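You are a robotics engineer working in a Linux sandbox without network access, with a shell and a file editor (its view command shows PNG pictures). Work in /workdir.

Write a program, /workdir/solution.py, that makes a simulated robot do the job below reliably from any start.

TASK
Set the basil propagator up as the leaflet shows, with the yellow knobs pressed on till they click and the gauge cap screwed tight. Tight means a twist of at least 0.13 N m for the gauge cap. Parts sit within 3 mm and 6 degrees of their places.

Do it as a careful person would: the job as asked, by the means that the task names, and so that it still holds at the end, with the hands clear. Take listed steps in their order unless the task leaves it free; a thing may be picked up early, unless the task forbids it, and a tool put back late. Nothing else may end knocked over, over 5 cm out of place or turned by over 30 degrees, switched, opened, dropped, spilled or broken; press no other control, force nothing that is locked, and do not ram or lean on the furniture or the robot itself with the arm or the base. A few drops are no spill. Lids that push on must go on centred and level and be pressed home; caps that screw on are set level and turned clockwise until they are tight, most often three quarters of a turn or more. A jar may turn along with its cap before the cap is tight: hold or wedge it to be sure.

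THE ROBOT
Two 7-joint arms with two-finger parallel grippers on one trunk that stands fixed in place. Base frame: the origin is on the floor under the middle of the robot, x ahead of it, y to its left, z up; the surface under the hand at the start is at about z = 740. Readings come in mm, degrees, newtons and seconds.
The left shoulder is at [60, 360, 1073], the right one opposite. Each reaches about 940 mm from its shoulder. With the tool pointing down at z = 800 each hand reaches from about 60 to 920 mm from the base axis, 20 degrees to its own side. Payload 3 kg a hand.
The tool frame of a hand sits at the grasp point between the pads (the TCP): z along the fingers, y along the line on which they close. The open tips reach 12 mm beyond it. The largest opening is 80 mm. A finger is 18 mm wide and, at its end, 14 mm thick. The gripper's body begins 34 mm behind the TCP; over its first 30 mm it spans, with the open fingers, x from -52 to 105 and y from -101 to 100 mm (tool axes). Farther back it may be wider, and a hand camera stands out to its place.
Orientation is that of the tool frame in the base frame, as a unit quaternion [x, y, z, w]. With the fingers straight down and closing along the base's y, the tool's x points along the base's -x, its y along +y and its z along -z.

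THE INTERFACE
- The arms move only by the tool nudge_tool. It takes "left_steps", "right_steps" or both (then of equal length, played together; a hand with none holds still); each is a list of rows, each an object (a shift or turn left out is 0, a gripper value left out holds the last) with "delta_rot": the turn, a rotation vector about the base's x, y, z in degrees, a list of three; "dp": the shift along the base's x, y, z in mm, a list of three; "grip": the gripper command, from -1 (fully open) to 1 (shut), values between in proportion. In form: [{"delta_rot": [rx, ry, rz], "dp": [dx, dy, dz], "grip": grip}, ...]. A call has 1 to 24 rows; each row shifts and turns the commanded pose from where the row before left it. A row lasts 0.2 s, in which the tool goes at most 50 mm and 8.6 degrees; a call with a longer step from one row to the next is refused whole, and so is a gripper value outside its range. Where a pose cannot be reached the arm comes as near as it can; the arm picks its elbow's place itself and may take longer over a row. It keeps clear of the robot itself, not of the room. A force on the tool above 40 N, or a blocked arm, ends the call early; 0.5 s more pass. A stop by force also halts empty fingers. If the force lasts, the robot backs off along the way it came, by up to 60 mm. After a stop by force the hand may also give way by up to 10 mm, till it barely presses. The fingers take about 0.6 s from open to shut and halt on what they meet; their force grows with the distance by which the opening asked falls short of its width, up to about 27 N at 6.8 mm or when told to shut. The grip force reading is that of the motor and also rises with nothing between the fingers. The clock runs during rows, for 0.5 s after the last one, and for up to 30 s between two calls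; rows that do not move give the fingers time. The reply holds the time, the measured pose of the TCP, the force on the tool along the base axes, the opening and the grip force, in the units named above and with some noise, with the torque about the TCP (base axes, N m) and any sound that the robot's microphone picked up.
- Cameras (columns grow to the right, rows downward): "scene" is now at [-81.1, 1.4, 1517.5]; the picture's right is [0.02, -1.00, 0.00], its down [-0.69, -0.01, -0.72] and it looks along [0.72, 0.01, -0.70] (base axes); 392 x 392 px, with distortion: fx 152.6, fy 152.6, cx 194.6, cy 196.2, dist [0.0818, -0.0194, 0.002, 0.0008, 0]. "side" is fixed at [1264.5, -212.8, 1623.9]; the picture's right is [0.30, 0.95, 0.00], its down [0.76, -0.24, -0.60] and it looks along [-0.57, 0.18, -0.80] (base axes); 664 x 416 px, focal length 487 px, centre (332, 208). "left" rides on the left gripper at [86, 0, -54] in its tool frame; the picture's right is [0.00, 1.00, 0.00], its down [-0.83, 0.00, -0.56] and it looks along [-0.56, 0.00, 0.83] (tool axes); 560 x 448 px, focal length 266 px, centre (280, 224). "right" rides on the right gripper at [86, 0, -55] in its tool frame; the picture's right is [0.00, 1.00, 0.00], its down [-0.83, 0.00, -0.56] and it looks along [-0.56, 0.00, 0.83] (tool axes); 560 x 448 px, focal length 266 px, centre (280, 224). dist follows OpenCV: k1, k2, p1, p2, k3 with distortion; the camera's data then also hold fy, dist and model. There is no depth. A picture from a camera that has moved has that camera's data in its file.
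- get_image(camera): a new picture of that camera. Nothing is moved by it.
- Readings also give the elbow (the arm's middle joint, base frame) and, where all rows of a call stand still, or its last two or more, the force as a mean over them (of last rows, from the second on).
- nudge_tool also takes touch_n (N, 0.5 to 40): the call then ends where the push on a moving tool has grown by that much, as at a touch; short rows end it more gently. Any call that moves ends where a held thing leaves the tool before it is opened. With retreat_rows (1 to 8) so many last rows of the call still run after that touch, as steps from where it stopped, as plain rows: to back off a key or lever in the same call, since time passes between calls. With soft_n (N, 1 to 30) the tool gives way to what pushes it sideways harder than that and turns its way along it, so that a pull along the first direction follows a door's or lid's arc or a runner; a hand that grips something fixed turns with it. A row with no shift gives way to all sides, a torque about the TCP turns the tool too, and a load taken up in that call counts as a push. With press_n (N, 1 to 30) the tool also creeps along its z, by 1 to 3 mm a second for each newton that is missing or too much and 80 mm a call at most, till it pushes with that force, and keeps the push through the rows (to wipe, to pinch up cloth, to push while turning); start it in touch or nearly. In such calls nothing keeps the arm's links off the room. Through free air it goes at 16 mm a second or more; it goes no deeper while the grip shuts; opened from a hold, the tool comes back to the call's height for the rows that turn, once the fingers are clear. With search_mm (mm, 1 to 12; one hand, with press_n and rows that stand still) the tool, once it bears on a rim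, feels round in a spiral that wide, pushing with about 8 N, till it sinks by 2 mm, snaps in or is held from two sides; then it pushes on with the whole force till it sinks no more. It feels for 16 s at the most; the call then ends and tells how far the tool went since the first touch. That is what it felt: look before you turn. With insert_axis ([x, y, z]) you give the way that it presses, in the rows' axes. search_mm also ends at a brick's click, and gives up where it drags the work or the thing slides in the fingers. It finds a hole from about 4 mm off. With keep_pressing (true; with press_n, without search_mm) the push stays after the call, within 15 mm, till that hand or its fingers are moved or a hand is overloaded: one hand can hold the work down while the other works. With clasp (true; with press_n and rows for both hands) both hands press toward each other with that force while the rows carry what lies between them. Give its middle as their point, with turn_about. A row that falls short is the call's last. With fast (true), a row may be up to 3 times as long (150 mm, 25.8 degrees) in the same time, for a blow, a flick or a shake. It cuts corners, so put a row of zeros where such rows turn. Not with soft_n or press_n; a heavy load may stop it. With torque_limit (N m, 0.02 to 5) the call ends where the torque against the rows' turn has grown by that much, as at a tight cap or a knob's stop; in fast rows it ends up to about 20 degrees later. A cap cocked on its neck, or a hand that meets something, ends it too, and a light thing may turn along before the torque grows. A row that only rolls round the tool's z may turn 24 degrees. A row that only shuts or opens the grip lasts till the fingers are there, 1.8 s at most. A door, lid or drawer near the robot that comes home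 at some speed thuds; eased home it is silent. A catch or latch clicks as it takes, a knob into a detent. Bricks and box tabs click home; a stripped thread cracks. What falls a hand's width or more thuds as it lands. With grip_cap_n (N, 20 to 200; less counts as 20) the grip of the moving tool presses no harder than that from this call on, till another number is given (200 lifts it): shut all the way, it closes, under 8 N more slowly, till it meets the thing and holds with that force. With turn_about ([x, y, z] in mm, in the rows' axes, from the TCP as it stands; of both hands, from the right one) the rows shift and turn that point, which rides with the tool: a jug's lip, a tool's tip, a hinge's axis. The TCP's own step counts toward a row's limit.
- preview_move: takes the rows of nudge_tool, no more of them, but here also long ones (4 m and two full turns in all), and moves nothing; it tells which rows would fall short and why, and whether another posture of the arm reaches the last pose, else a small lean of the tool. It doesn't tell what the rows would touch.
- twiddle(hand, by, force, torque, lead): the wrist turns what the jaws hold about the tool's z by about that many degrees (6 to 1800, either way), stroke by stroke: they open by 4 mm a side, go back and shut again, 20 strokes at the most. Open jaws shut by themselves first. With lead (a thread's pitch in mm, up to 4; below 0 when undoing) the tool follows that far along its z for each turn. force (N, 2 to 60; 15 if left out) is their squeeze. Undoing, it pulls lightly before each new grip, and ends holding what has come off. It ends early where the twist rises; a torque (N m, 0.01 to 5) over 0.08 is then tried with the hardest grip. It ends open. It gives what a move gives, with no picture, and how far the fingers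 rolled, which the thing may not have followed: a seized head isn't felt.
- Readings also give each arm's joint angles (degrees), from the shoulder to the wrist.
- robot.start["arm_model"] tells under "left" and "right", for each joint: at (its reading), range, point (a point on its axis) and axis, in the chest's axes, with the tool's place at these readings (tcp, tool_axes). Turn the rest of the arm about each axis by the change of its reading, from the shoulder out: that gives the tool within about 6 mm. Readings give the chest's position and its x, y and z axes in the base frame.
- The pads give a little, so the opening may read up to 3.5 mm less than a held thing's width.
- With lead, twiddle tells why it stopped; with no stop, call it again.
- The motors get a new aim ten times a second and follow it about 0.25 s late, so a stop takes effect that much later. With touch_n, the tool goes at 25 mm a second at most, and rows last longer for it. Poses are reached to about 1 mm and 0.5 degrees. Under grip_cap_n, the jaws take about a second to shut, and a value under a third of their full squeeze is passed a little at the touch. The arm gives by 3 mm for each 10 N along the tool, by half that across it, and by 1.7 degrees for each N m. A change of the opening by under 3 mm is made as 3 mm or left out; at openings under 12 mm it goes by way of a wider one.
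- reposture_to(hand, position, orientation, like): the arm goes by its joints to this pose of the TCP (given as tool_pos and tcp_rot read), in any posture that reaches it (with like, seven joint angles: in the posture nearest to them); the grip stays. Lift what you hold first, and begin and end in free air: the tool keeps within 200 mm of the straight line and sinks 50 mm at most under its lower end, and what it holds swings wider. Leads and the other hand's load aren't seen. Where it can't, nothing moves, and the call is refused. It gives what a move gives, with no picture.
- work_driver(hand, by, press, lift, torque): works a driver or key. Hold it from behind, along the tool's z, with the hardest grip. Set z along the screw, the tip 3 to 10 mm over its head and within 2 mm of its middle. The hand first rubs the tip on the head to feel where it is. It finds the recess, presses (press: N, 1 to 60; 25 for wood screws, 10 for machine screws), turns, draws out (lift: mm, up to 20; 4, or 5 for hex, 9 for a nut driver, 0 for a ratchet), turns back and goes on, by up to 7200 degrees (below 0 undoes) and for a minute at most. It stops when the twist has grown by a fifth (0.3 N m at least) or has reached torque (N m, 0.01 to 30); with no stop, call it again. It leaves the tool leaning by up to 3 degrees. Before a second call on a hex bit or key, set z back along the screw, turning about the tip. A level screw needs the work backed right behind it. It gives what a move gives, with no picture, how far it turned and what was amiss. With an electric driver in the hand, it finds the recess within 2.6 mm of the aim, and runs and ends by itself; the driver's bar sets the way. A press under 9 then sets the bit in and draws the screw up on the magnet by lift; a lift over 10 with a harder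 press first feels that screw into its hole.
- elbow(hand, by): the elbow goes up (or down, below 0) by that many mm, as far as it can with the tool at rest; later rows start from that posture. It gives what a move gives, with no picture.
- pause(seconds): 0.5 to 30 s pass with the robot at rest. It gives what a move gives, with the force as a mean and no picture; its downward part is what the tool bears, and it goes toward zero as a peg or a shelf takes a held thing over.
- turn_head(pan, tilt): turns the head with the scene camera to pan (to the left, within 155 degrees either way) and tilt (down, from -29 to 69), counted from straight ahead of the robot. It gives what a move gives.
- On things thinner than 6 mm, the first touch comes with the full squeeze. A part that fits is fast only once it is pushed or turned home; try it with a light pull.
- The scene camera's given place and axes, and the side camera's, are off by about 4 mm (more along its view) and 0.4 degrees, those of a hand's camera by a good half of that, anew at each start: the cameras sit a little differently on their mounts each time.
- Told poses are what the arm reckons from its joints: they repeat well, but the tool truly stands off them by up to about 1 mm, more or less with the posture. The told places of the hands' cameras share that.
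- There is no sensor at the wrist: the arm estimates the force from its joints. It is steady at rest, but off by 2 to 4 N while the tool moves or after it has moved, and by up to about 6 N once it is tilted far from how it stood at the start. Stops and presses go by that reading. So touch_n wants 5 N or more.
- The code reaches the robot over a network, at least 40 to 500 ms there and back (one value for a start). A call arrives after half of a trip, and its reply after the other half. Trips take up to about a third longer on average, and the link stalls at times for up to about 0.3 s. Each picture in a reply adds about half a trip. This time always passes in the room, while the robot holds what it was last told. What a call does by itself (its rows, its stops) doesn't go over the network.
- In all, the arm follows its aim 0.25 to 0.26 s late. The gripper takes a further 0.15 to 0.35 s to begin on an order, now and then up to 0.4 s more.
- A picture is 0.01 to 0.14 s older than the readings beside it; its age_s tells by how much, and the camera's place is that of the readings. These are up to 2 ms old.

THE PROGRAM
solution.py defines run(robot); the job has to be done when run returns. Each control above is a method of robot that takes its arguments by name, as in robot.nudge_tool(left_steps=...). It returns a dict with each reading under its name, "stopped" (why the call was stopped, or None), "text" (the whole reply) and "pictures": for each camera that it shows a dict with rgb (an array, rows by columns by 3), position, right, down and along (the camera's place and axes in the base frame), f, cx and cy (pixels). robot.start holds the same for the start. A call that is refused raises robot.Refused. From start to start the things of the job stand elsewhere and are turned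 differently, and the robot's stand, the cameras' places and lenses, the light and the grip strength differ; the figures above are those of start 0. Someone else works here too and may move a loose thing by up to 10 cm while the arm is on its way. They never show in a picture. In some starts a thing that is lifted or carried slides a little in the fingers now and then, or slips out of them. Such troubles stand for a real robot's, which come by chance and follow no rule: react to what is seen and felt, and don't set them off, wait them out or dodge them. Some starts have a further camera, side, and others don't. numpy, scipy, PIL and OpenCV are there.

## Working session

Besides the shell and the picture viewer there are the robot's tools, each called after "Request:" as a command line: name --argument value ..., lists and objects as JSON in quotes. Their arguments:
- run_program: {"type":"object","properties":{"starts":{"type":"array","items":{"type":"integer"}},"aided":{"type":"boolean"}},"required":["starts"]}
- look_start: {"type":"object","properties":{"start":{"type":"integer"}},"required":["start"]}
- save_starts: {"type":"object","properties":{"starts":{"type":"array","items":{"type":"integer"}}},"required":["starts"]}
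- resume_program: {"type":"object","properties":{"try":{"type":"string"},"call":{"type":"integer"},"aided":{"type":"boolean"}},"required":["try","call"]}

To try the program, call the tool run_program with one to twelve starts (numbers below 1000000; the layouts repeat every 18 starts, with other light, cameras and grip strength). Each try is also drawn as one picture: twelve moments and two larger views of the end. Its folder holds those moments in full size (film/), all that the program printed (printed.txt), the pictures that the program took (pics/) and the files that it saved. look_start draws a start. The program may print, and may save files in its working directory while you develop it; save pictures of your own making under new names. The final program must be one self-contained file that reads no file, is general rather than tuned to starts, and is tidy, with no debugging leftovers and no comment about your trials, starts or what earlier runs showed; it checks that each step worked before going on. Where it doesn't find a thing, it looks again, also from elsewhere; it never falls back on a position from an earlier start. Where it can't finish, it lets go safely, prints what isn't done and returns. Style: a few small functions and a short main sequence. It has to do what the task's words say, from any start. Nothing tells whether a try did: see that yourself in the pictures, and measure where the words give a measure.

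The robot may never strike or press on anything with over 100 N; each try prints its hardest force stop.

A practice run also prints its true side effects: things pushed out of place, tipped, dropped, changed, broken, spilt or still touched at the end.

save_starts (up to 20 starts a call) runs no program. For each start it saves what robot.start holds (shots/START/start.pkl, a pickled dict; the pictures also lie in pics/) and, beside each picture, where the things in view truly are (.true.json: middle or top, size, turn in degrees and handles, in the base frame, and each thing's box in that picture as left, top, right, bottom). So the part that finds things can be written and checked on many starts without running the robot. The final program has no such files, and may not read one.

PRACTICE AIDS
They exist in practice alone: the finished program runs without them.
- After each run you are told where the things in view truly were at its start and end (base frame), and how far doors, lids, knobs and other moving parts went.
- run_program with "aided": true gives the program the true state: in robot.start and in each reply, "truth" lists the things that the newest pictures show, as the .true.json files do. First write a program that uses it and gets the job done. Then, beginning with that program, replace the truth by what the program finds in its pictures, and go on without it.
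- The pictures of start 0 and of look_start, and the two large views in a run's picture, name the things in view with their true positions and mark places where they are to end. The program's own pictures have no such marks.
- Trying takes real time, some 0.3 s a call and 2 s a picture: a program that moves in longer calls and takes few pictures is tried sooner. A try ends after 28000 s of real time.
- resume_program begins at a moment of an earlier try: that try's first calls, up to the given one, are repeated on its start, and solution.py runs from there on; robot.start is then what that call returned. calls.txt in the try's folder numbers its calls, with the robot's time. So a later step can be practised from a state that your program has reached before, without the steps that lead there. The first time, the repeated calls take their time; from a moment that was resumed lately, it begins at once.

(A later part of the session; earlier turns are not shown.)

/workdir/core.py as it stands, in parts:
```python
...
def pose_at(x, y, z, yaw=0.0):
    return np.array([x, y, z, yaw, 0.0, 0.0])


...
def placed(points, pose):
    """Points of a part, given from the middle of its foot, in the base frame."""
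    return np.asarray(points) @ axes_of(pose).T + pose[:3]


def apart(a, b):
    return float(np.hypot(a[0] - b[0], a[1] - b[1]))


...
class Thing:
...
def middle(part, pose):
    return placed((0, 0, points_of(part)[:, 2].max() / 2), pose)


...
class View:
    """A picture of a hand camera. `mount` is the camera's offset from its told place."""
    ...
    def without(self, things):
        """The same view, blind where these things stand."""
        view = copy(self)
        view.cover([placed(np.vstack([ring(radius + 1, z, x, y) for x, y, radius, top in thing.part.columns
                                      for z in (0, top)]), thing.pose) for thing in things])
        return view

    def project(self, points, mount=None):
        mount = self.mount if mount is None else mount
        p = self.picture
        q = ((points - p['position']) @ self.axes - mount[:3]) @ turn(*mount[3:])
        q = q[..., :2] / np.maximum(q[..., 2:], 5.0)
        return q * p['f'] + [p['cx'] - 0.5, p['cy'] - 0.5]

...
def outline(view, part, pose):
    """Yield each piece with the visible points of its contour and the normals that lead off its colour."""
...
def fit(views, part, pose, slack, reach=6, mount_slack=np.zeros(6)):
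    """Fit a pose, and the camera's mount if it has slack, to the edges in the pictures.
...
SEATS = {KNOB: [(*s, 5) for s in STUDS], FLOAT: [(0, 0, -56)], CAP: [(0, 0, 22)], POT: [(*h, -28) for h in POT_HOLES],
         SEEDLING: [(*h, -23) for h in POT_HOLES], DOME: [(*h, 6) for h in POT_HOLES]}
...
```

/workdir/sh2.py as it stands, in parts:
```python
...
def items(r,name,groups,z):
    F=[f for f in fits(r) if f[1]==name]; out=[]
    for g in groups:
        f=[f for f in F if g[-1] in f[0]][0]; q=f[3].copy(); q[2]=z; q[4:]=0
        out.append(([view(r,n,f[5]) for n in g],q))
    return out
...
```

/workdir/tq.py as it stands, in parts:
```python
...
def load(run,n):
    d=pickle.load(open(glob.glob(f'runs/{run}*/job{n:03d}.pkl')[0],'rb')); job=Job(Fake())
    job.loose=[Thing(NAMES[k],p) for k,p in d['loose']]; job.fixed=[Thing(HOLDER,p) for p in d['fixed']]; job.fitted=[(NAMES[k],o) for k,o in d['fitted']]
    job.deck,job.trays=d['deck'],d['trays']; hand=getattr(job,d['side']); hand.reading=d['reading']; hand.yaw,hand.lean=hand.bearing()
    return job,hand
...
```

View /workdir/v/m.png

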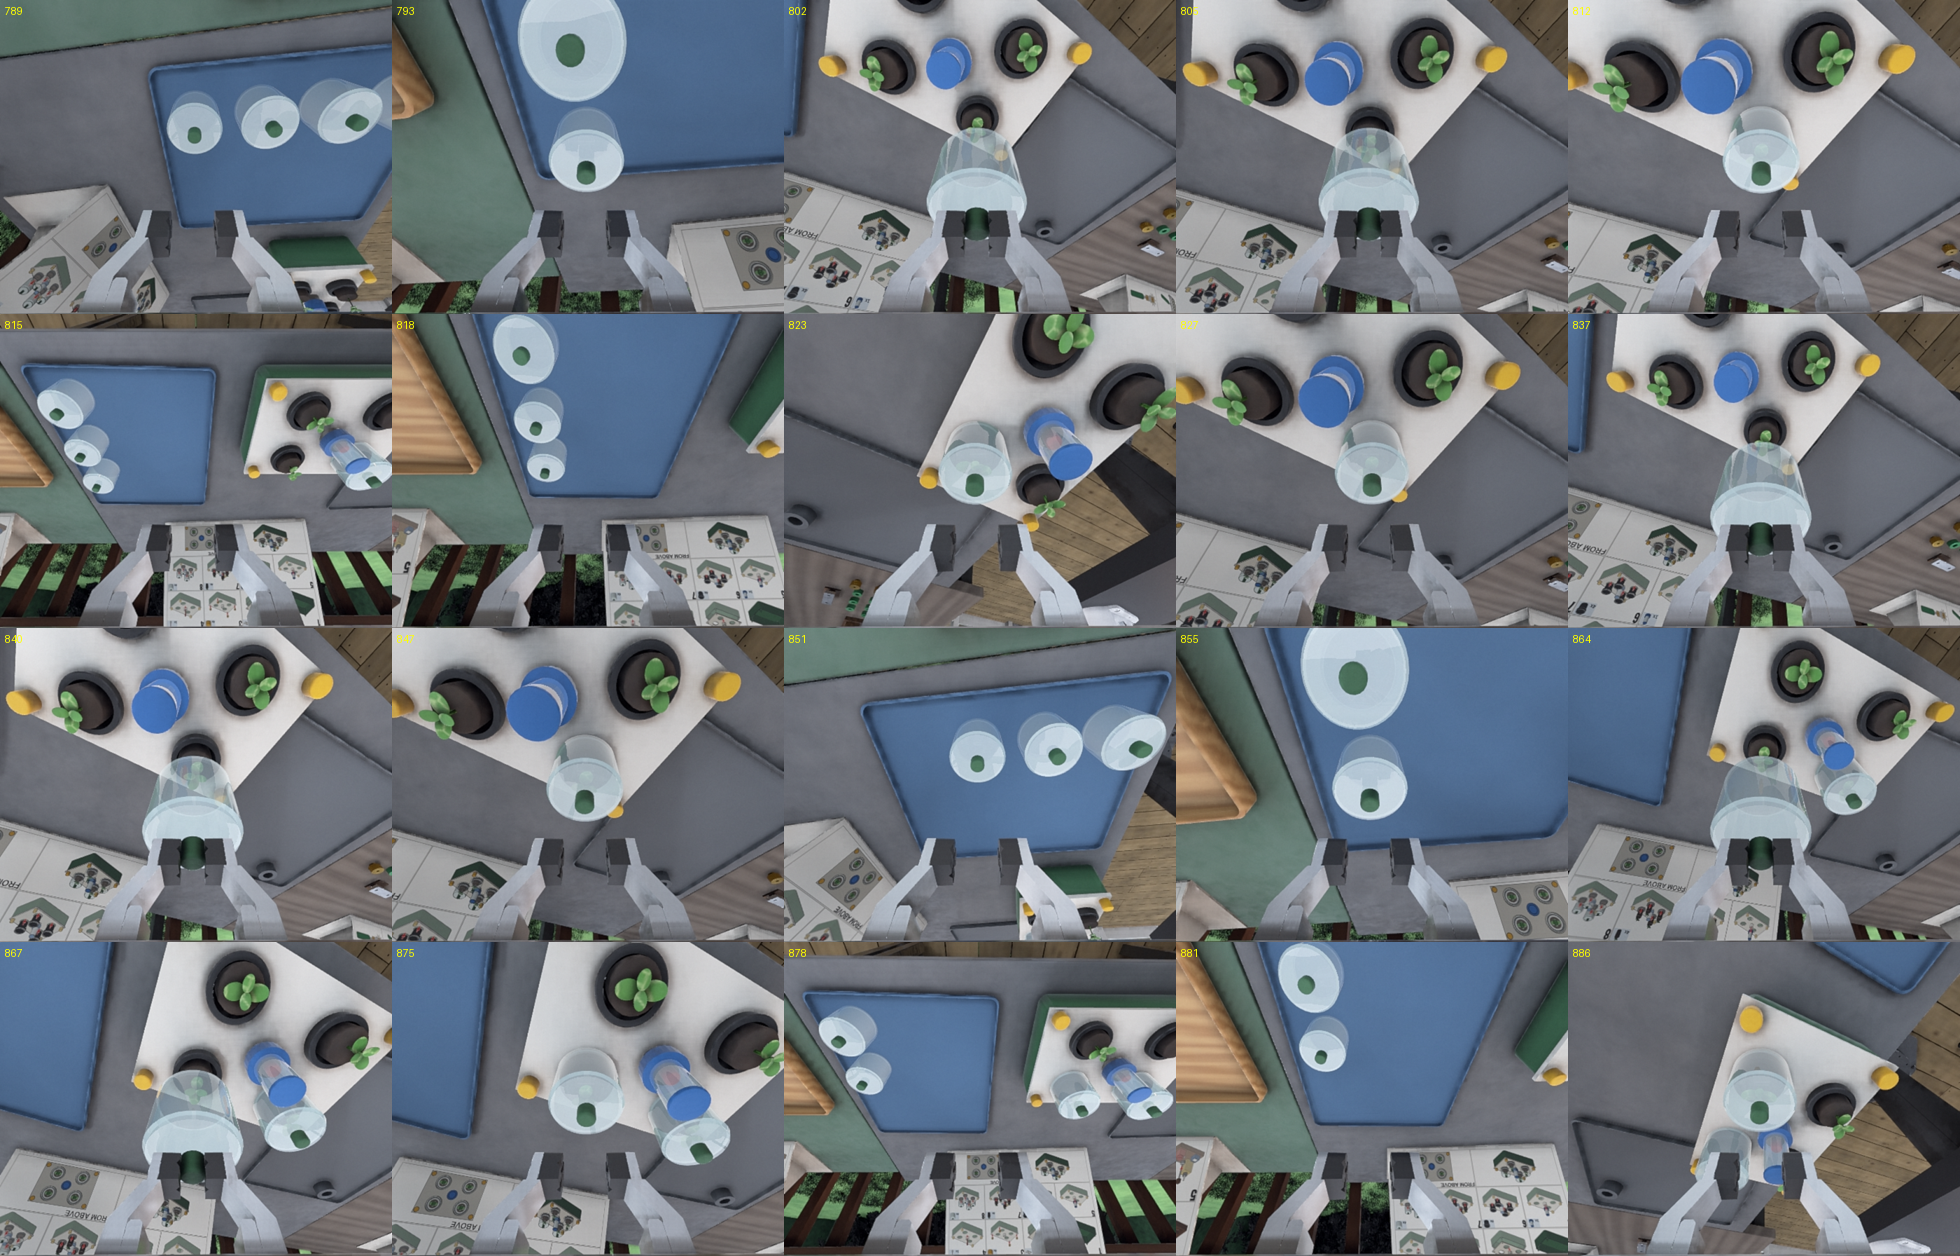

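```bash
cd /workdir; sed -n 820,1245p solution.py; cat build.sh; ls src
```

```text
                    foot = hand.unwound(direction(-axes_of(pose)[:, 2]), spot)
                    again = tool_axes(foot, 25)
                    gap = min(gap, clearance(grasp_point(part, pose, again), again, part.width + 9, points, TRAY + 8))
                    twist = abs(abs(foot - hand.heading(spot)) - 60)
                    merit = -abs(tilt - part.rests[1]) / 5 - twist / 30 - abs(lean) / 50
                yield merit + min(gap, 7) + 0.15 * min(gap, 20), tcp, yaw, lean


# ---------------------------------------------------------------- keeping track of the parts

LOOKOUTS = {'left': [(480, 230, 1040), (660, 300, 980)], 'right': [(480, -250, 1040), (560, -380, 1000)]}
ELSEWHERE = [(0, 0, 0), (30, -60, -20), (20, 50, 0)]
# Areas of the propagator's table, with y counted from the left tray; the benches beside it hold other things.
AREAS = {'left': (540, 960, -180, 190), 'right': (TABLE_FRONT, 940, -790, -390), 'all': (TABLE_FRONT, 950, -790, 190)}
ROUND_THE_DECK = [(-130, 130), (-160, 0), (40, 60), (-130, -130)]
STOCK = {'left': (KNOB, FLOAT, CAP), 'right': (POT, SEEDLING, DOME)}
SEATS = {KNOB: [(*s, 5) for s in STUDS], FLOAT: [(0, 0, -56)], CAP: [(0, 0, 22)], POT: [(*h, -28) for h in POT_HOLES],
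         SEEDLING: [(*h, -23) for h in POT_HOLES], DOME: [(*h, 6) for h in POT_HOLES]}
# The height over its seat at which a part may first touch.
ENTRY = {KNOB: 11, FLOAT: 85, CAP: 19, POT: 33, SEEDLING: 40, DOME: 43}


class Job:
    """The hands, the loose things, the deck on its tank and the parts fitted to it."""

    def __init__(self, robot):
        self.left, self.right = Hand(robot, 'left'), Hand(robot, 'right')
        self.loose, self.fixed, self.fitted = [], [], []
        self.trays, self.deck = {}, None

    def seat(self, offset):
        return pose_at(*placed(offset, self.deck))

    def area(self, name):
        return np.add(AREAS[name], np.multiply((0, 0, 1, 1), self.trays['left'][1]))

    def on_deck(self):
        return [Thing(part, self.seat(offset)) for part, offset in self.fitted]

    def missing(self, part):
        return [offset for offset in SEATS[part] if (part, offset) not in self.fitted]

    def wanting(self, part):
        return len(self.missing(part)) - sum(thing.part is part for thing in self.loose)

    def floor(self, point):
        return DECK_TOP if all(np.abs((point[:3] - self.deck[:3]) @ axes_of(self.deck))[:2] < (115, 80)) else TRAY

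    def base(self):
        return [] if self.deck is None else [Thing(TANK, self.deck - pose_at(0, 0, 60)), Thing(DECK, self.deck)]

    def rims(self):
        return [Thing(TRAY_RIM, pose) for pose in self.trays.values()]

    def obstacles(self, *but):
        return [t for t in self.loose + self.fixed + self.rims() + self.base() + self.on_deck() if t not in but]


def survey(hand, repeat=0):
    """Two pictures of the hand's side of the table; a repeated survey takes them from elsewhere."""
    shift = np.multiply(ELSEWHERE[repeat % len(ELSEWHERE)], (1, hand.sign, 1))
    return [hand.look_from(point + shift, 0, 10) for point in LOOKOUTS[hand.side]]


def sort_out(found, wanted):
    """Choose from (match, thing) one thing a spot, so that the wanted parts match best as a set."""
    def best(part, spot):
        there = [(match, t) for match, t in found if t.part is part and apart(t.pose, spot) <= 17]
        return max(there, key=lambda f: f[0], default=(0, None))

    poses = [thing.pose for _, thing in found]
    spots = [pose for i, pose in enumerate(poses) if all(apart(pose, other) > 17 for other in poses[:i])]
    table = [[best(part, spot) for spot in spots] for part in wanted]
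    rows, columns = linear_sum_assignment([[match for match, _ in row] for row in table], maximize=True)
    return [table[row][column][1] for row, column in zip(rows, columns) if table[row][column][1]]


def take_stock(job, hand, views):
    """Find the tray on this hand's side and the parts that stand on it."""
    parts, views = STOCK[hand.side], [view.without(job.on_deck()) for view in views]
    found = [(match, Thing(part, pose)) for part in parts
             for pose, match in detect(views, part, TRAY, job.area(hand.side), len(SEATS[part])) if match > 0.35]
    things = sort_out(found, [part for part in parts for _ in SEATS[part]])
    for thing in things:
        thing.pose = fit(views, thing.part, thing.pose, [3, 3, 2, 0, 0, 0], 3)[0]
    job.loose = [t for t in job.loose if t.part not in parts] + things
    if hand.side not in job.trays:
        require(things, f'no parts are to be seen on the {hand.side}')
        centre = pose_at(*np.mean([t.pose[:2] for t in things], axis=0), TRAY)
        job.trays[hand.side] = fit(views, TRAY_RIM, centre, [20, 20, 0, 5, 0, 0], 20)[0]
    job.trays[hand.side] = fit(views, TRAY_RIM, job.trays[hand.side], [10, 10, 0, 3, 0, 0], 12)[0]


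def around(point, reach):
    return point[0] - reach, point[0] + reach, point[1] - reach, point[1] + reach


def examine(job, hand, part, spot):
    """Look at a spot from several sides; a part that is there, whichever way up, is noted. Returns whether it is."""
    floor, views = job.floor(spot), []
    for yaw in hand.heading(spot) + hand.sign * np.array([20, 90, -50, -120]):
        axes = tool_axes(yaw, 10)
        point = hand.within_reach(np.r_[spot[:2], max(TRAVEL, floor + 130)] - 30 * turn(z=yaw)[:, 0], axes, 10)
        if clearance(point, axes, hand.opening, np.zeros((0, 3)), floor) > 10:
            hand.travel(point, yaw, 10.0)
            views.append(hand.look().without(job.loose + job.on_deck() + job.base() * (floor == TRAY)))
    pose, match = locate(views, part, around(spot, 60), floor)
    right, left = job.area('all')[2:]
    found = match > 0.5 and right < middle(part, pose)[1] < left
    if found:
        job.loose.append(Thing(part, pose_at(*pose[:3]) if upright(pose) else pose))
    return found


def search(job, hand, part):
    """Look all over the table for a part that has fallen or been moved; returns whether one was found."""
    for point in LOOKOUTS[hand.side] + [job.deck[:3] + (x, y * hand.sign, 230) for x, y in ROUND_THE_DECK]:
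        view = hand.look_from(point, 0, 10).without(job.loose + job.on_deck())
        for floor, area, hidden in (TRAY, job.area('all'), job.base()), (DECK_TOP, around(job.deck, 115), []):
            pose, match = locate([view.without(hidden)], part, area, floor)
            if match > 0.55 and examine(job, hand, part, middle(part, pose)):
                return True
    return False


def recount(job, hand, misplaced):
    """Strike off the parts that are no longer where they were, then search for all that are wanting."""
    views = survey(hand)
    for thing in [t for t in job.loose if t.part in STOCK[hand.side]]:
        pose, match = fit(views, thing.part, thing.pose, SHIFT, 3)
        if match < 0.35 or apart(pose, thing.pose) > 3:
            job.loose.remove(thing)
    job.loose += misplaced
    for part in STOCK[hand.side]:
        while job.wanting(part) > 0 and search(job, hand, part):
            pass


def circle_over(hand, pose, height, yaws):
    """Pictures from above a pose, with the hand turned to several headings."""
    views = []
    for yaw in yaws:
        hand.travel(pose[:3] + height * UP, hand.sign * yaw, 0.0, height=max(TRAVEL, pose[2] + height))
        views.append(hand.look())
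    return views


def calibrate(hand, deck, things=()):
    """Find how the hand's camera sits on its mount, from three sides of the deck; returns the deck's pose."""
    views = [view.without(things) for view in circle_over(hand, deck, 125, (60, -10, -80))]
    for reach in (10, 3):
        deck, _ = fit(views, DECK, deck, [8, 8, 0, 3, 0, 0], reach, mount_slack=np.array([3, 3, 3, 0.3, 0.3, 0.3]))
    if not all(shows(view, DECK, deck) for view in views):
        hand.mount[:] = 0
        raise Trouble('the deck is not where it was seen')
    return deck


def follow_deck(job, views):
    """Bring the deck's pose up to date, since the tank slides easily."""
    pose, match = fit([view.without(job.on_deck()) for view in views], DECK, job.deck, FLAT, 10)
    require(match > 0.4, 'the propagator is not where it was seen')
    job.deck = pose


# ---------------------------------------------------------------- moving a part

def sight(hand, thing, yaw, lean):
    """Locate a part exactly, from two sides; ends right above it and returns the height of its top."""
    part, gone = thing.part, f'the {thing.part.name} is not where it was seen'
    side = min((yaw - 90, yaw + 90), key=lambda y: abs(y - hand.heading(thing.pose) + 50 * hand.sign))
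    top = placed(hull_points(part), thing.pose)[:, 2].max()
    above = np.r_[middle(part, thing.pose)[:2], max(TRAVEL, top + 45)]
    hand.travel(hand.within_reach(above, FINGERS_DOWN, 10), side, 0.0)
    views = [hand.look()]
    pose, match = fit(views, part, thing.pose, SHIFT)
    require(match > 0.3, gone)
    hand.travel(np.r_[grasp_point(part, pose, tool_axes(yaw, lean))[:2], top + 45], yaw, lean)
    views.append(hand.look())
    thing.pose, _ = fit(views, part, pose, [3, 3, 3, 0, 0, 0])
    require(shows(views[1], part, thing.pose), gone)
    return top


def grip(hand, part, pose, width=0.0):
    """Close the fingers on a part; they must hold it and nothing else."""
    hand.open_to(width)
    require(2 < hand.opening < hold_on(part, pose)[1] + 0.8, f'the fingers did not close on the {part.name}')
    hand.hold(part, hand.centred(pose, hand.tcp - middle(part, pose)))


def pinch(hand, part, pose):
    """Close on a soft part, tighter by tiny steps, till it comes along with a small lift.

    The jaws press hard once they are asked for a millimetre less than its width."""
    point, too_wide = hand.tcp, []
    for width in part.width - np.r_[0.9, 1.0, np.arange(0.8, 3.3, 0.15)]:
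        grip(hand, part, pose, width)
        hand.run([{}] * 5)
        if width - 0.9 < hand.opening < part.width - 0.7 and sum(w < hand.opening + 0.15 for w in too_wide) < 2:
            hand.go(point + 10 * UP)
            hand.check_load()
            if hand.held.pose[2] > pose[2] + 5:
                return
            too_wide.append(hand.opening)
        hand.load = None
        hand.open_to(part.width + 9)
        hand.go(point)
    raise Trouble(f'the {part.name} does not stay in the fingers')


def pick(job, hand, thing, plan):
    """Take a part, next to the tray's rim by its top alone; returns whether the grip is a full one."""
    part, yaw, lean, width = thing.part, plan.pick_yaw, plan.lean, hold_on(thing.part, thing.pose)[1]
    job.loose.remove(thing)
    hand.open_to(width + 9)
    top, axes = sight(hand, thing, yaw, lean), tool_axes(yaw, lean)
    point, rim = grasp_point(part, thing.pose, axes), obstacle_points(job.rims(), thing.pose)
    cramped = thing.pose[2] > TRAY - 2 and min(gap_to(rim, point, axes, width + w) for w in (0, 9)) < 2
    tips = point[2] + 12 * axes[2, 2] - 9 * abs(axes[2, 0])
    hand.settle(np.r_[point[:2], top + 20])
    short = hand.lower(point + cramped * max(0, TRAY + 9 - tips) * UP, 8 if upright(thing.pose) else 5)
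    require(short < 9, f'the fingers do not get round the {part.name}')
    if short > 2:
        hand.run([{'dp': [0, 0, 0.7]}])
    full, pose = hand.tcp[2] - point[2] < 3.5, np.r_[thing.pose[:3], yaw, thing.pose[4:]]
    if part is SEEDLING:
        pinch(hand, part, pose)
    else:
        grip(hand, part, pose, width - 6 if width > 35 else 0)
    return full


def carry(job, hand, point, yaw, lean):
    """Take the held part over everything on the way till the TCP is at a point."""
    width, way = 115 + 3 * max(abs(lean), abs(hand.lean)), np.linspace(hand.tcp, point, 12)
    top = max(obstacle_points(job.obstacles(), spot, width)[:, 2].max(initial=TRAY) for spot in way)
    hand.travel(point, yaw, lean, height=max(point[2], top + 25 + np.linalg.norm(hand.load[1])))


def let_go(hand):
    """Open the fingers a little and lift them clear."""
    hand.load = None
    hand.open_to(hand.opening + 11)
    hand.go(np.r_[hand.tcp[:2], max(TRAVEL, hand.tcp[2] + 30)], step=20)


def set_deck(hand, goal):
    """Carry the held deck to a pose, level it, lower it and let go."""
    either_way = goal, goal + pose_at(0, 0, 0, 180)
    goal = min(either_way, key=lambda pose: abs(hand.tool_for(pose)[1] - hand.heading(pose) + 20))
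    point, yaw, lean = hand.tool_for(goal)
    hand.travel(point + 38 * UP, yaw, lean, height=max(880, hand.tcp[2] + 60))
    hand.check_load()
    point, yaw, lean = hand.tool_for(goal)
    hand.go(point + 25 * UP, yaw, lean)
    hand.settle(point + 19 * UP)
    hand.lower(point - 2 * UP)
    let_go(hand)


def blocks(poses, points, margin):
    """Whether points are in the way of the hand at any of the poses (TCP, axes, opening)."""
    return any(gap_to(points, *pose) < margin for pose in poses)


def put_down(job, hand, keep_free=()):
    """Set the held part down where its tray has most room and it blocks none of some poses; see how it ends up."""
    part, tray, things, options = hand.held.part, job.trays[hand.side], job.obstacles(), []
    if part is DECK:
        return set_deck(hand, pose_at(*placed(DECK_ON_TRAY, tray), tray[3] + 90))
    for spot in placed(list(product((-115, -70, -25, 20, 65, 110), (-90, -45, 0, 45, 90), [0])), tray):
        near = obstacle_points([t for t in things if t.part is not TRAY_RIM], spot)
        room = np.linalg.norm(near[:, :2] - spot[:2], axis=1).min(initial=130)
        if room > 38 and not blocks(keep_free, hull_points(part) + spot, 15):
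            bonus = room / 20 - apart(spot, hand.shoulder) / 80
            options += [(merit + bonus, *way, spot) for merit, *way in puttings(hand, spot, things)]
    options.sort(key=lambda option: -option[0])
    best = next((option for option in options[:30] if hand.reaches(*option[1:4])), None)
    require(best, f'there is no room to put the {part.name} down')
    point, yaw, lean, spot = best[1:]
    carry(job, hand, point + 25 * UP, yaw, lean)
    hand.lower(point - 0.5 * UP)
    let_go(hand)
    return examine(job, hand, part, spot) or search(job, hand, part)


def plan_shove(job, hand, thing, ignored=()):
    """The best stroke that the arm can make to push a part toward the middle of its tray."""
    tray, things = job.trays[hand.side], job.obstacles(thing, *ignored)
    ways = [turn(z=tray[3] + heading)[:, 0] for heading in range(0, 360, 30) if job.floor(thing.pose) == TRAY]
    plans = sorted((plan for way in ways for plan in shoves(hand, thing, way, things, tray)), reverse=True)[:20]
    return next((p for p in plans if hand.reaches(p.stroke[0], p.pick_yaw, p.lean)), Plan())


def shove(job, hand, thing):
    """Push a part that the fingers cannot get round to where they can, and see how it comes to rest."""
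    plan = plan_shove(job, hand, thing)
    job.loose.remove(thing)
    require(plan.gap > 0, f'the {thing.part.name} cannot be reached')
    start, shift = plan.stroke[0], plan.stroke[-1] - plan.stroke[0]
    hand.open_to(0)
    hand.travel(start + 70 * UP, plan.pick_yaw, plan.lean)
    require(hand.lower(start, 8) < 5, f'the fingers do not get behind the {thing.part.name}')
    hand.move(hand.tcp + shift, step=5, touch_n=9)
    hand.go(hand.tcp - 4 * shift / np.linalg.norm(shift))
    hand.go(np.r_[hand.tcp[:2], TRAVEL])
    hand.open_to(60)
    return examine(job, hand, thing.part, middle(thing.part, thing.pose) + shift) or search(job, hand, thing.part)


def free_hand(job, hand):
    """Put down what the hand holds and lift it clear."""
    with suppress(Trouble):
        if hand.load:
            put_down(job, hand)
    let_go(hand)


def attempt(step, job, hand, *args):
    """Try a step; where it fails, put down what the hand holds, lift the hand clear and return None."""
    try:
        return step(job, hand, *args)
    except Trouble as trouble:
        print(f'Trouble: {trouble}.')
        free_hand(job, hand)
        return None


def plan_pick(job, hand, thing, target, ignored=()):
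    """The best way to take a part, standing or fallen."""
    things = job.obstacles(thing, *ignored)
    if upright(thing.pose):
        return plan_transfer(hand, thing.part, thing.pose, target, things)
    return plan_rescue(hand, thing.part, thing.pose, things)


def in_the_way(job, hand, thing, seat, plan):
    """The loose parts that keep the hand from getting at a part, and the poses (TCP, axes, opening) that they block."""
    alike = [t for t in job.loose if t.part is thing.part and upright(t.pose) and upright(thing.pose)]
    others = [t for t in job.loose if t is not thing and t not in alike]
    free = plan_pick(job, hand, thing, seat, others) if plan.gap < 4 or plan.lean > 18 and upright(thing.pose) else plan
    poses = [(grasp_point(thing.part, thing.pose, free.axes), free.axes, hold_on(thing.part, thing.pose)[1] + 9)]
    if free.gap < -3:
        plan, free = plan_shove(job, hand, thing), plan_shove(job, hand, thing, others)
        poses = [(tcp, free.axes, 0) for tcp in free.stroke] if free.gap > 0 else []
    return [t for t in others if free.merit > plan.merit + 2 and blocks(poses, obstacle_points([t], t.pose), 7)], poses


def fetch(job, hand, part, seat):
    """Take the handiest loose part of a kind; returns the heading with which to fit it.

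    Parts in the way are put aside; one that has fallen or gives a shallow grip is put down and taken anew."""
    for _ in range(8):
        plans = {t: plan_pick(job, hand, t, seat) for t in job.loose if t.part is part}
        require(plans, f'no {part.name} is to be found')
        wanted = max(plans, key=lambda t: (job.floor(t.pose), plans[t]))
        others, poses = in_the_way(job, hand, wanted, seat, plans[wanted])
        plans = {t: plan_pick(job, hand, t, t.pose) for t in others} or {wanted: plans[wanted]}
        thing = max(plans, key=plans.get)
        plan = plans[thing]
        if plan.gap < -3:
            shove(job, hand, thing)
        elif pick(job, hand, thing, plan) and thing is wanted and upright(thing.pose):
            return plan.place_yaw
        else:
            put_down(job, hand, () if thing is wanted else poses)
    raise Trouble(f'the {part.name} gives no good grip')


# ---------------------------------------------------------------- fitting a part to the deck

def line_up(job, hand, offset):
    """Look at the held part and its seat from two heights; returns where its foot is to go."""
    part, views = hand.held.part, []
    for height in (50, 15):
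        hand.go(job.seat(offset)[:3] + (ENTRY[part] + height) * UP - hand.axes @ hand.load[1], step=20)
        views.append(hand.check_load().without([hand.held]))
    follow_deck(job, views)
    seat = job.seat(offset)
    if part is KNOB:
        seat, _ = fit(views, STUD, seat, [1, 1, 0, 0, 0, 0], 4)
    elif part in (SEEDLING, DOME):
        pot, _ = fit(views, POT_RIM, job.seat((*offset[:2], -28)), [1, 1, 1, 0, 0, 0], 4)
        seat[:2] = (seat[:2] + pot[:2]) / 2
    return seat[:3]


def insert(job, hand, offset):
    """Lower the held part to its seat; where it stands up on an edge, try again a little to the side."""
    part = hand.held.part
    for aside in (0, 0, 1.5, -1.5, 3, -3):
        goal = line_up(job, hand, offset) - hand.axes @ hand.load[1] + aside * turn(z=hand.yaw)[:, 0]
        hand.settle(goal + (ENTRY[part] + 3) * UP)
        short = hand.lower(goal - 2 * UP * (part in (KNOB, CAP)))
        if short < (7 if part in (KNOB, CAP) else 4):
            return
    raise Trouble(f'the {part.name} does not go into its place')


def bring(job, hand, part, offset):
    """Fetch a part and put it on its seat; a knob is pressed on, harder till it clicks."""
    yaw = fetch(job, hand, part, job.seat(offset))
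    above = job.seat(offset)[:3] + (ENTRY[part] + 50) * UP
    carry(job, hand, above - tool_axes(yaw, hand.lean) @ hand.load[1], yaw, hand.lean)
    insert(job, hand, offset)
    if part is KNOB:
        for force in (15, 22, 30):
            if not hand.heard('snap', 'click'):
                hand.press(force, [{}] * 8)
        hand.press(4, [{}] * 6)
    let_go(hand)


def at_deck(step, job, hand, *args):
    """Do a step at the propagator; where it fails, look for the propagator from farther off and do it again."""
    try:
        return step(job, hand, *args)
    except Trouble as trouble:
        print(f'Trouble: {trouble}.')
    let_go(hand)
    x, y, _, yaw = job.deck[:4]
    pose = detect([hand.look_from((x - 130, y, 1060))], DECK, RIM, around(job.deck, 130))[0][0]
    job.deck = pose_at(*pose[:3], yaw + wrap(pose[3] - yaw, 180))
    return step(job, hand, *args)

#!/bin/sh
cd /workdir; cat src/[a-y]_*.py > core.py; python3 strip.py
if [ "$1" = final ]; then cp final.py solution.py; else cat core.py src/z_dev.py $1 > solution.py; fi
python3 -m py_compile solution.py
a_head.py
b_parts.py
c_see.py
d_hand.py
e_job.py
f_steps.py
z_dev.py
```

```bash
cd /workdir; ls *.py; cat src/z_dev.py | head -80; python - <<'E'
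import json
d=json.load(open('runs/038_start1024/pics/875_right.json')); print({k:(v if len(str(v))<200 else '...') for k,v in d.items()})
E
ls runs/038_start1024/pics/*.png | sed 's/.*\///' | sort -n | tr '\n' ' '; grep -n "def seated" -A14 src/f_steps.py src/e_job.py
```

```text
caltest.py
core.py
core_016.py
dv.py
ed.py
endviews.py
ev.py
final.py
last.py
lib0.py
meas.py
mont.py
pt.py
sg.py
sh2.py
shape.py
solution.py
st.py
strip.py
summ.py
t_assign.py
t_deck.py
t_ex.py
t_loc.py
t_rt.py
t_same.py
t_se.py
t_sh.py
t_stock.py
t_thr.py
t_tray.py
t_zoom.py
tp.py
tp2.py
tq.py
tq2.py
tq3.py
tq4.py
tr.py
tr2.py
tr3.py
tr4.py
tr5.py
tv.py
zoom.py
# ---------------------------------------------------------------- dev only
import pickle as _pk, time as _time
np.set_printoptions(precision=1, suppress=True, linewidth=200)
_LOG = open('log.txt', 'w', buffering=1)
_N = [0, 0]
_T0, CAP_MIN = _time.time(), 60
def log(*a):
    print(*a, file=_LOG)
_D = [0]
def dump(job, hand):
    _D[0] += 1
    _pk.dump(dict(loose=[(t.part.name, t.pose) for t in job.loose], fixed=[t.pose for t in job.fixed], fitted=[(p.name, o) for p, o in job.fitted], deck=job.deck,
                  trays=job.trays, side=hand.side, reading={k: v for k, v in hand.reading.items() if k.startswith(('left_', 'right_'))}), open(f'job{_D[0]:03d}.pkl', 'wb'))
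    return f'job{_D[0]:03d}'
_look = Hand.look
def _look2(self):
    v = _look(self)
    _N[0] += 1
    v.n = _N[0]
    v.drawn = []
    pic = {k: x for k, x in v.picture.items()}
    ok, pic['rgb'] = cv2.imencode('.png', pic['rgb'])
    _pk.dump(dict(pic=pic, tcp=self.tcp, axes=self.axes, opening=self.opening, mount=self.mount.copy(), side=self.side), open(f'v{v.n:03d}.pkl', 'wb'))
    log(f'  look {v.n} {self.side} tcp {self.tcp} yaw {self.yaw:.0f} lean {self.lean:.0f} w {self.opening}')
    return v
Hand.look = _look2
_fit, _detect = fit, detect
_quiet = [False]
_FITS = open('fits.pkl', 'wb')
def fit(views, part, pose, slack, *a, **k):
    r = _fit(views, part, pose, slack, *a, **k)
    if not _quiet[0]:
        log(f'  fit {part.name} v{[v.n for v in views]} -> {r[0]} d {r[0]-pose} m {r[1]:.2f}', views[0].mount.round(2).tolist() if 'mount_slack' in k else '')
        _pk.dump(([v.n for v in views], part.name, pose, r[0], r[1], views[0].mount.copy()), _FITS); _FITS.flush()
    return r
def detect(views, part, *a, **k):
    _quiet[0] = True
    r = _detect(views, part, *a, **k)
    _quiet[0] = False
    log(f'  detect {part.name} v{[v.n for v in views]}', [(p[:4].round().tolist(), round(m, 2)) for p, m in r[:6]])
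    return r
_locate = locate
def locate(views, part, *a, **k):
    _quiet[0] = True
    r = _locate(views, part, *a, **k)
    _quiet[0] = False
    log(f'  locate {part.name} v{[v.n for v in views]} floor {a[1]}', r[0], round(r[1], 2), '' if r[0] is None else f'tilt {tilt_of(r[0]):.0f} low {lowest(part, r[0]):.1f}')
    if r[0] is not None:
        _pk.dump(([v.n for v in views], part.name, r[0], r[0], r[1], views[0].mount.copy()), _FITS); _FITS.flush()
    return r
class _Robot:
    def __init__(s, r):
        s._r = r; s.start = r.start; s.Refused = r.Refused; s.n = 0
    def __getattr__(s, name):
        f = getattr(s._r, name)
        def g(*a, **k):
            s.n += 1
            if _time.time() - _T0 > CAP_MIN * 60:
                raise TimeoutError('practice time is up')
            rep = f(*a, **k)
            if name == 'get_image':
                if 'truth' in rep:
                    _pk.dump(rep['truth'], open(f't{_N[0]+1:03d}.pkl', 'wb'))
                return rep
            if name == 'preview_move': return rep
            if name == 'pause' and k.get('seconds') == 0.6: return rep
            h = k.get('hand') or ('left' if 'left_steps' in k else 'right')
            rows = k.get(h + '_steps', [])
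            o = {x: y for x, y in k.items() if not x.endswith('_steps') and x != 'hand'}
            extra = [l for l in rep['text'].split('\n') if not any(l.startswith(x) for x in ('left', 'right', 'clock', 'chest', 'head', 'stops so far'))]
            log(f"#{s.n} {rep.get('clock')} {name[:5]} {h[0]} n{len(rows)} {o or ''} {rep.get(h+'_tool_pos')} F {rep.get(h+'_force')} Tz {rep.get(h+'_torque')[2]} w {rep.get(h+'_gripper_width')}" + (f" J {[round(x) for x in rep[h+'_joint angles']]}" if abs(rep[h+'_joint angles'][4]) > 110 or rep[h+'_joint angles'][5] < 0 else ''), '|'.join(extra)[:400])
            return rep
        return g
_run = run
def run(robot):
    try:
        _run(_Robot(robot))
    except Exception:
        import traceback
        log(traceback.format_exc()); print('CRASH', traceback.format_exc().splitlines()[-1][:200])
{'position': [599.7, -132.4, 964.0], 'right': [-0.3846, 0.923, -0.002], 'down': [0.7593, 0.3177, 0.568], 'along': [0.5249, 0.217, -0.823], 'f': 265.8, 'cx': 280.0, 'cy': 224.0, 'age_s': 0.052}
000_left.png 000_right.png 000_scene.png 000_side.png 003_left.png 007_left.png 012_left.png 018_left.png 024_left.png 031_right.png 035_right.png 039_right.png 045_right.png 059_right.png 063_right.png 067_right.png 072_left.png 076_left.png 082_left.png 088_left.png 094_left.png 102_left.png 107_left.png 110_left.png 114_left.png 117_left.png 121_left.png 126_left.png 131_left.png 140_left.png 143_left.png 153_left.png 158_left.png 162_left.png 171_left.png 174_left.png 186_left.png 190_left.png 195_left.png 204_left.png 208_left.png 219_left.png 223_left.png 228_left.png 237_left.png 241_left.png 256_left.png 260_left.png 264_left.png 273_left.png 276_left.png 285_left.png 289_left.png 294_left.png 302_left.png 305_left.png 313_left.png 316_left.png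 324_left.png 327_left.png 333_left.png 336_left.png 343_left.png 347_left.png 357_left.png 365_left.png 375_left.png 379_right.png 382_right.png 385_right.png 388_right.png 392_right.png 397_right.png 401_right.png 411_right.png 414_right.png 421_right.png 425_right.png 429_right.png 439_right.png 442_right.png 449_right.png 453_right.png 458_right.png 467_right.png 470_right.png 477_right.png 482_right.png 486_right.png 495_right.png 498_right.png 506_right.png 511_right.png 515_right.png 522_right.png 528_right.png 531_right.png 540_right.png 544_right.png 548_right.png 572_right.png 578_right.png 581_right.png 589_right.png 593_right.png 598_right.png 611_right.png 617_right.png 628_right.png 631_right.png 635_right.png 638_right.png 642_right.png 645_right.png 649_right.png 653_right.png 656_right.png 661_right.png 665_right.png 668_right.png 671_right.png 674_right.png 677_right.png 682_right.png 685_right.png 689_right.png 692_right.png 695_right.png 699_right.png 702_right.png 706_right.png 710_right.png 713_right.png 717_right.png 720_right.png 724_right.png 728_right.png 735_right.png 741_right.png 745_right.png 753_right.png 757_right.png 761_right.png 768_right.png 774_right.png 777_right.png 784_right.png 789_right.png 793_right.png 802_right.png 805_right.png 812_right.png 815_right.png 818_right.png 823_right.png 827_right.png 837_right.png 840_right.png 847_right.png 851_right.png 855_right.png 864_right.png 867_right.png 875_right.png 878_right.png 881_right.png 886_right.png 889_right.png 901_right.png 904_right.png 911_right.png 914_right.png 917_right.png 923_right.png 926_right.png 936_right.png 939_right.png 947_right.png 950_right.png 953_right.png 958_right.png 961_right.png 970_right.png 973_right.png 981_right.png 984_right.png 987_right.png 992_right.png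 995_right.png 1004_right.png 1007_right.png 1014_right.png 1017_right.png 1020_right.png src/e_job.py:440:def seated(job, hand, part, offset):
src/e_job.py-441-    """The pose of the part that stands at or next to a seat, if there is one."""
src/e_job.py-442-    view = at_deck(view_seat, job, hand, part, offset)
src/e_job.py-443-    seat = job.seat(offset)
src/e_job.py-444-    if part is SEEDLING:
src/e_job.py-445-        leaves = view.project(placed(np.vstack([ring(r, z) for r in (5, 10) for z in (62, 67)]), seat))
src/e_job.py-446-        return seat if np.mean(sample(view.shade('green') / view.level, leaves) > 0.2) > 0.3 else None
src/e_job.py-447-    pose, match = fit([view], {POT: POT_RIM, FLOAT: FLOAT_HEAD}.get(part, part), seat, SHIFT, 8)
src/e_job.py-448-    return pose if match > (0.7 if part is POT else 0.35) else None
src/e_job.py-449-
src/e_job.py-450-
src/e_job.py-451-def press_home(job, hand, offset):
src/e_job.py-452-    """Push on the top of a knob that has not clicked yet."""
src/e_job.py-453-    for _ in range(3):
src/e_job.py-454-        if not hand.heard('snap', 'click'):
```

```bash
cd /workdir; cat > offl.py <<'E'
"""Load a final-build run's pictures as Views."""
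import json, glob, os, numpy as np, cv2
from PIL import Image
import importlib, sys
S = importlib.import_module(os.environ.get('MOD', 'final'))
np.set_printoptions(precision=2, suppress=True, linewidth=200)
CAMAX = np.array([[0, 1, 0], [-0.83, 0, -0.56], [-0.56, 0, 0.83]]).T
def view(run, n, mount, opening=25, side='right'):
    f = f'runs/{run}/pics/{n:03d}_{side}'
    p = json.load(open(f + '.json')); p['rgb'] = np.array(Image.open(f + '.png').convert('RGB'))
    u, _, vt = np.linalg.svd(np.array([p[k] for k in ('right', 'down', 'along')]).T @ CAMAX.T)
    axes = u @ vt
    v = S.View(p, np.array(p['position']) - axes @ S.CAMERA, axes, opening, mount); v.n = n
    return v
def draw(v, part, poses, scale=4, half=70):
    c = v.project(S.middle(part, poses[0])).astype(int)
    im = cv2.resize(v.picture['rgb'], None, fx=scale, fy=scale, interpolation=cv2.INTER_CUBIC)
    for pose, col in zip(poses, [(255, 0, 0), (0, 255, 0), (255, 255, 0)]):
        for piece, pts, _ in S.outline(v, part, pose):
            for q in v.project(S.placed(pts, pose)):
                cv2.circle(im, tuple(((q + .5) * scale).astype(int)), 1, col, -1)
    im = np.pad(im, ((half*scale,)*2, (half*scale,)*2, (0, 0)))
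    out = im[c[1]*scale:(c[1]+2*half)*scale, c[0]*scale:(c[0]+2*half)*scale].copy()
    cv2.putText(out, str(v.n), (5, 20), 0, .7, (255, 255, 0), 2)
    return out
E
cat > t_1024.py <<'E'
from offl import *
R='038_start1024'; mount=np.zeros(6)
deck=S.pose_at(638,-45,S.RIM,-90)
print(S.RIM)
things=[S.Thing(p,S.pose_at(*S.placed(o,deck))) for p in (S.KNOB,S.CAP) for o in S.SEATS[p]]
vs=[view(R,n,mount,80).without(things) for n in (379,382,385)]
for reach in (10,3):
    deck,m=S.fit(vs,S.DECK,deck,[8,8,0,3,0,0],reach,mount_slack=np.array([3,3,3,.3,.3,.3]))
print(deck,m,mount)
things+=[S.Thing(p,S.pose_at(*S.placed(o,deck))) for p in (S.POT,S.SEEDLING) for o in S.SEATS[p]]
out=[]
for n,xy in [(812,(679,8)),(847,(679,8)),(875,(679,-99)),(911,(679,-99)),(947,(679,-99)),(981,(679,-99)),(1014,(679,-99))]:
    v=view(R,n,mount)
    off=min(S.SEATS[S.DOME],key=lambda o:S.apart(S.placed(o,deck),np.array(xy)))
    seat=S.pose_at(*S.placed(off,deck))
    d,m=S.fit([v.without(things+[S.Thing(S.DOME,seat)])],S.DECK,deck,S.FLAT,10)
    seat=S.pose_at(*S.placed(off,d))
    pose,match=S.fit([v],S.DOME,seat,S.SHIFT,8)
    print(n,'deck',d[:4],round(m,2),'seat',seat[:3],'d',(pose-seat)[:3],round(match,2))
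    out.append(draw(v,S.DOME,[seat,pose],3,75))
out.append(out[0]*0)
Image.fromarray(np.vstack([np.hstack(out[:4]),np.hstack(out[4:])])).save('v/m.png')
E
python t_1024.py
```

```text
800.0
[638.32 -44.67 800.   -89.64   0.     0.  ] 0.9198289513587952 [ 1.56 -0.93  1.09  0.22  0.19  0.08]
812 deck [637.   -48.31 800.   -91.15] 0.71 seat [679.05   3.85 806.  ] d [-3.4   1.38  0.  ] 0.75
847 deck [637.05 -48.14 800.   -91.16] 0.65 seat [679.12   4.02 806.  ] d [-2.12  0.97  0.  ] 0.77
875 deck [638.68 -45.52 800.   -89.97] 0.7 seat [679.71 -98.5  806.  ] d [-4.4  -1.59  0.  ] 0.71
911 deck [638.59 -45.83 800.   -89.98] 0.71 seat [679.61 -98.82 806.  ] d [-3.25 -2.45  0.  ] 0.76
947 deck [638.7  -45.62 800.   -90.  ] 0.69 seat [679.7  -98.62 806.  ] d [-4.15 -2.57  0.  ] 0.71
981 deck [638.44 -45.66 800.   -89.98] 0.7 seat [679.45 -98.65 806.  ] d [-2.8  -1.47  0.  ] 0.79
1014 deck [638.61 -45.74 800.   -89.99] 0.69 seat [679.63 -98.73 806.  ] d [-3.41 -2.37  0.  ] 0.75
```

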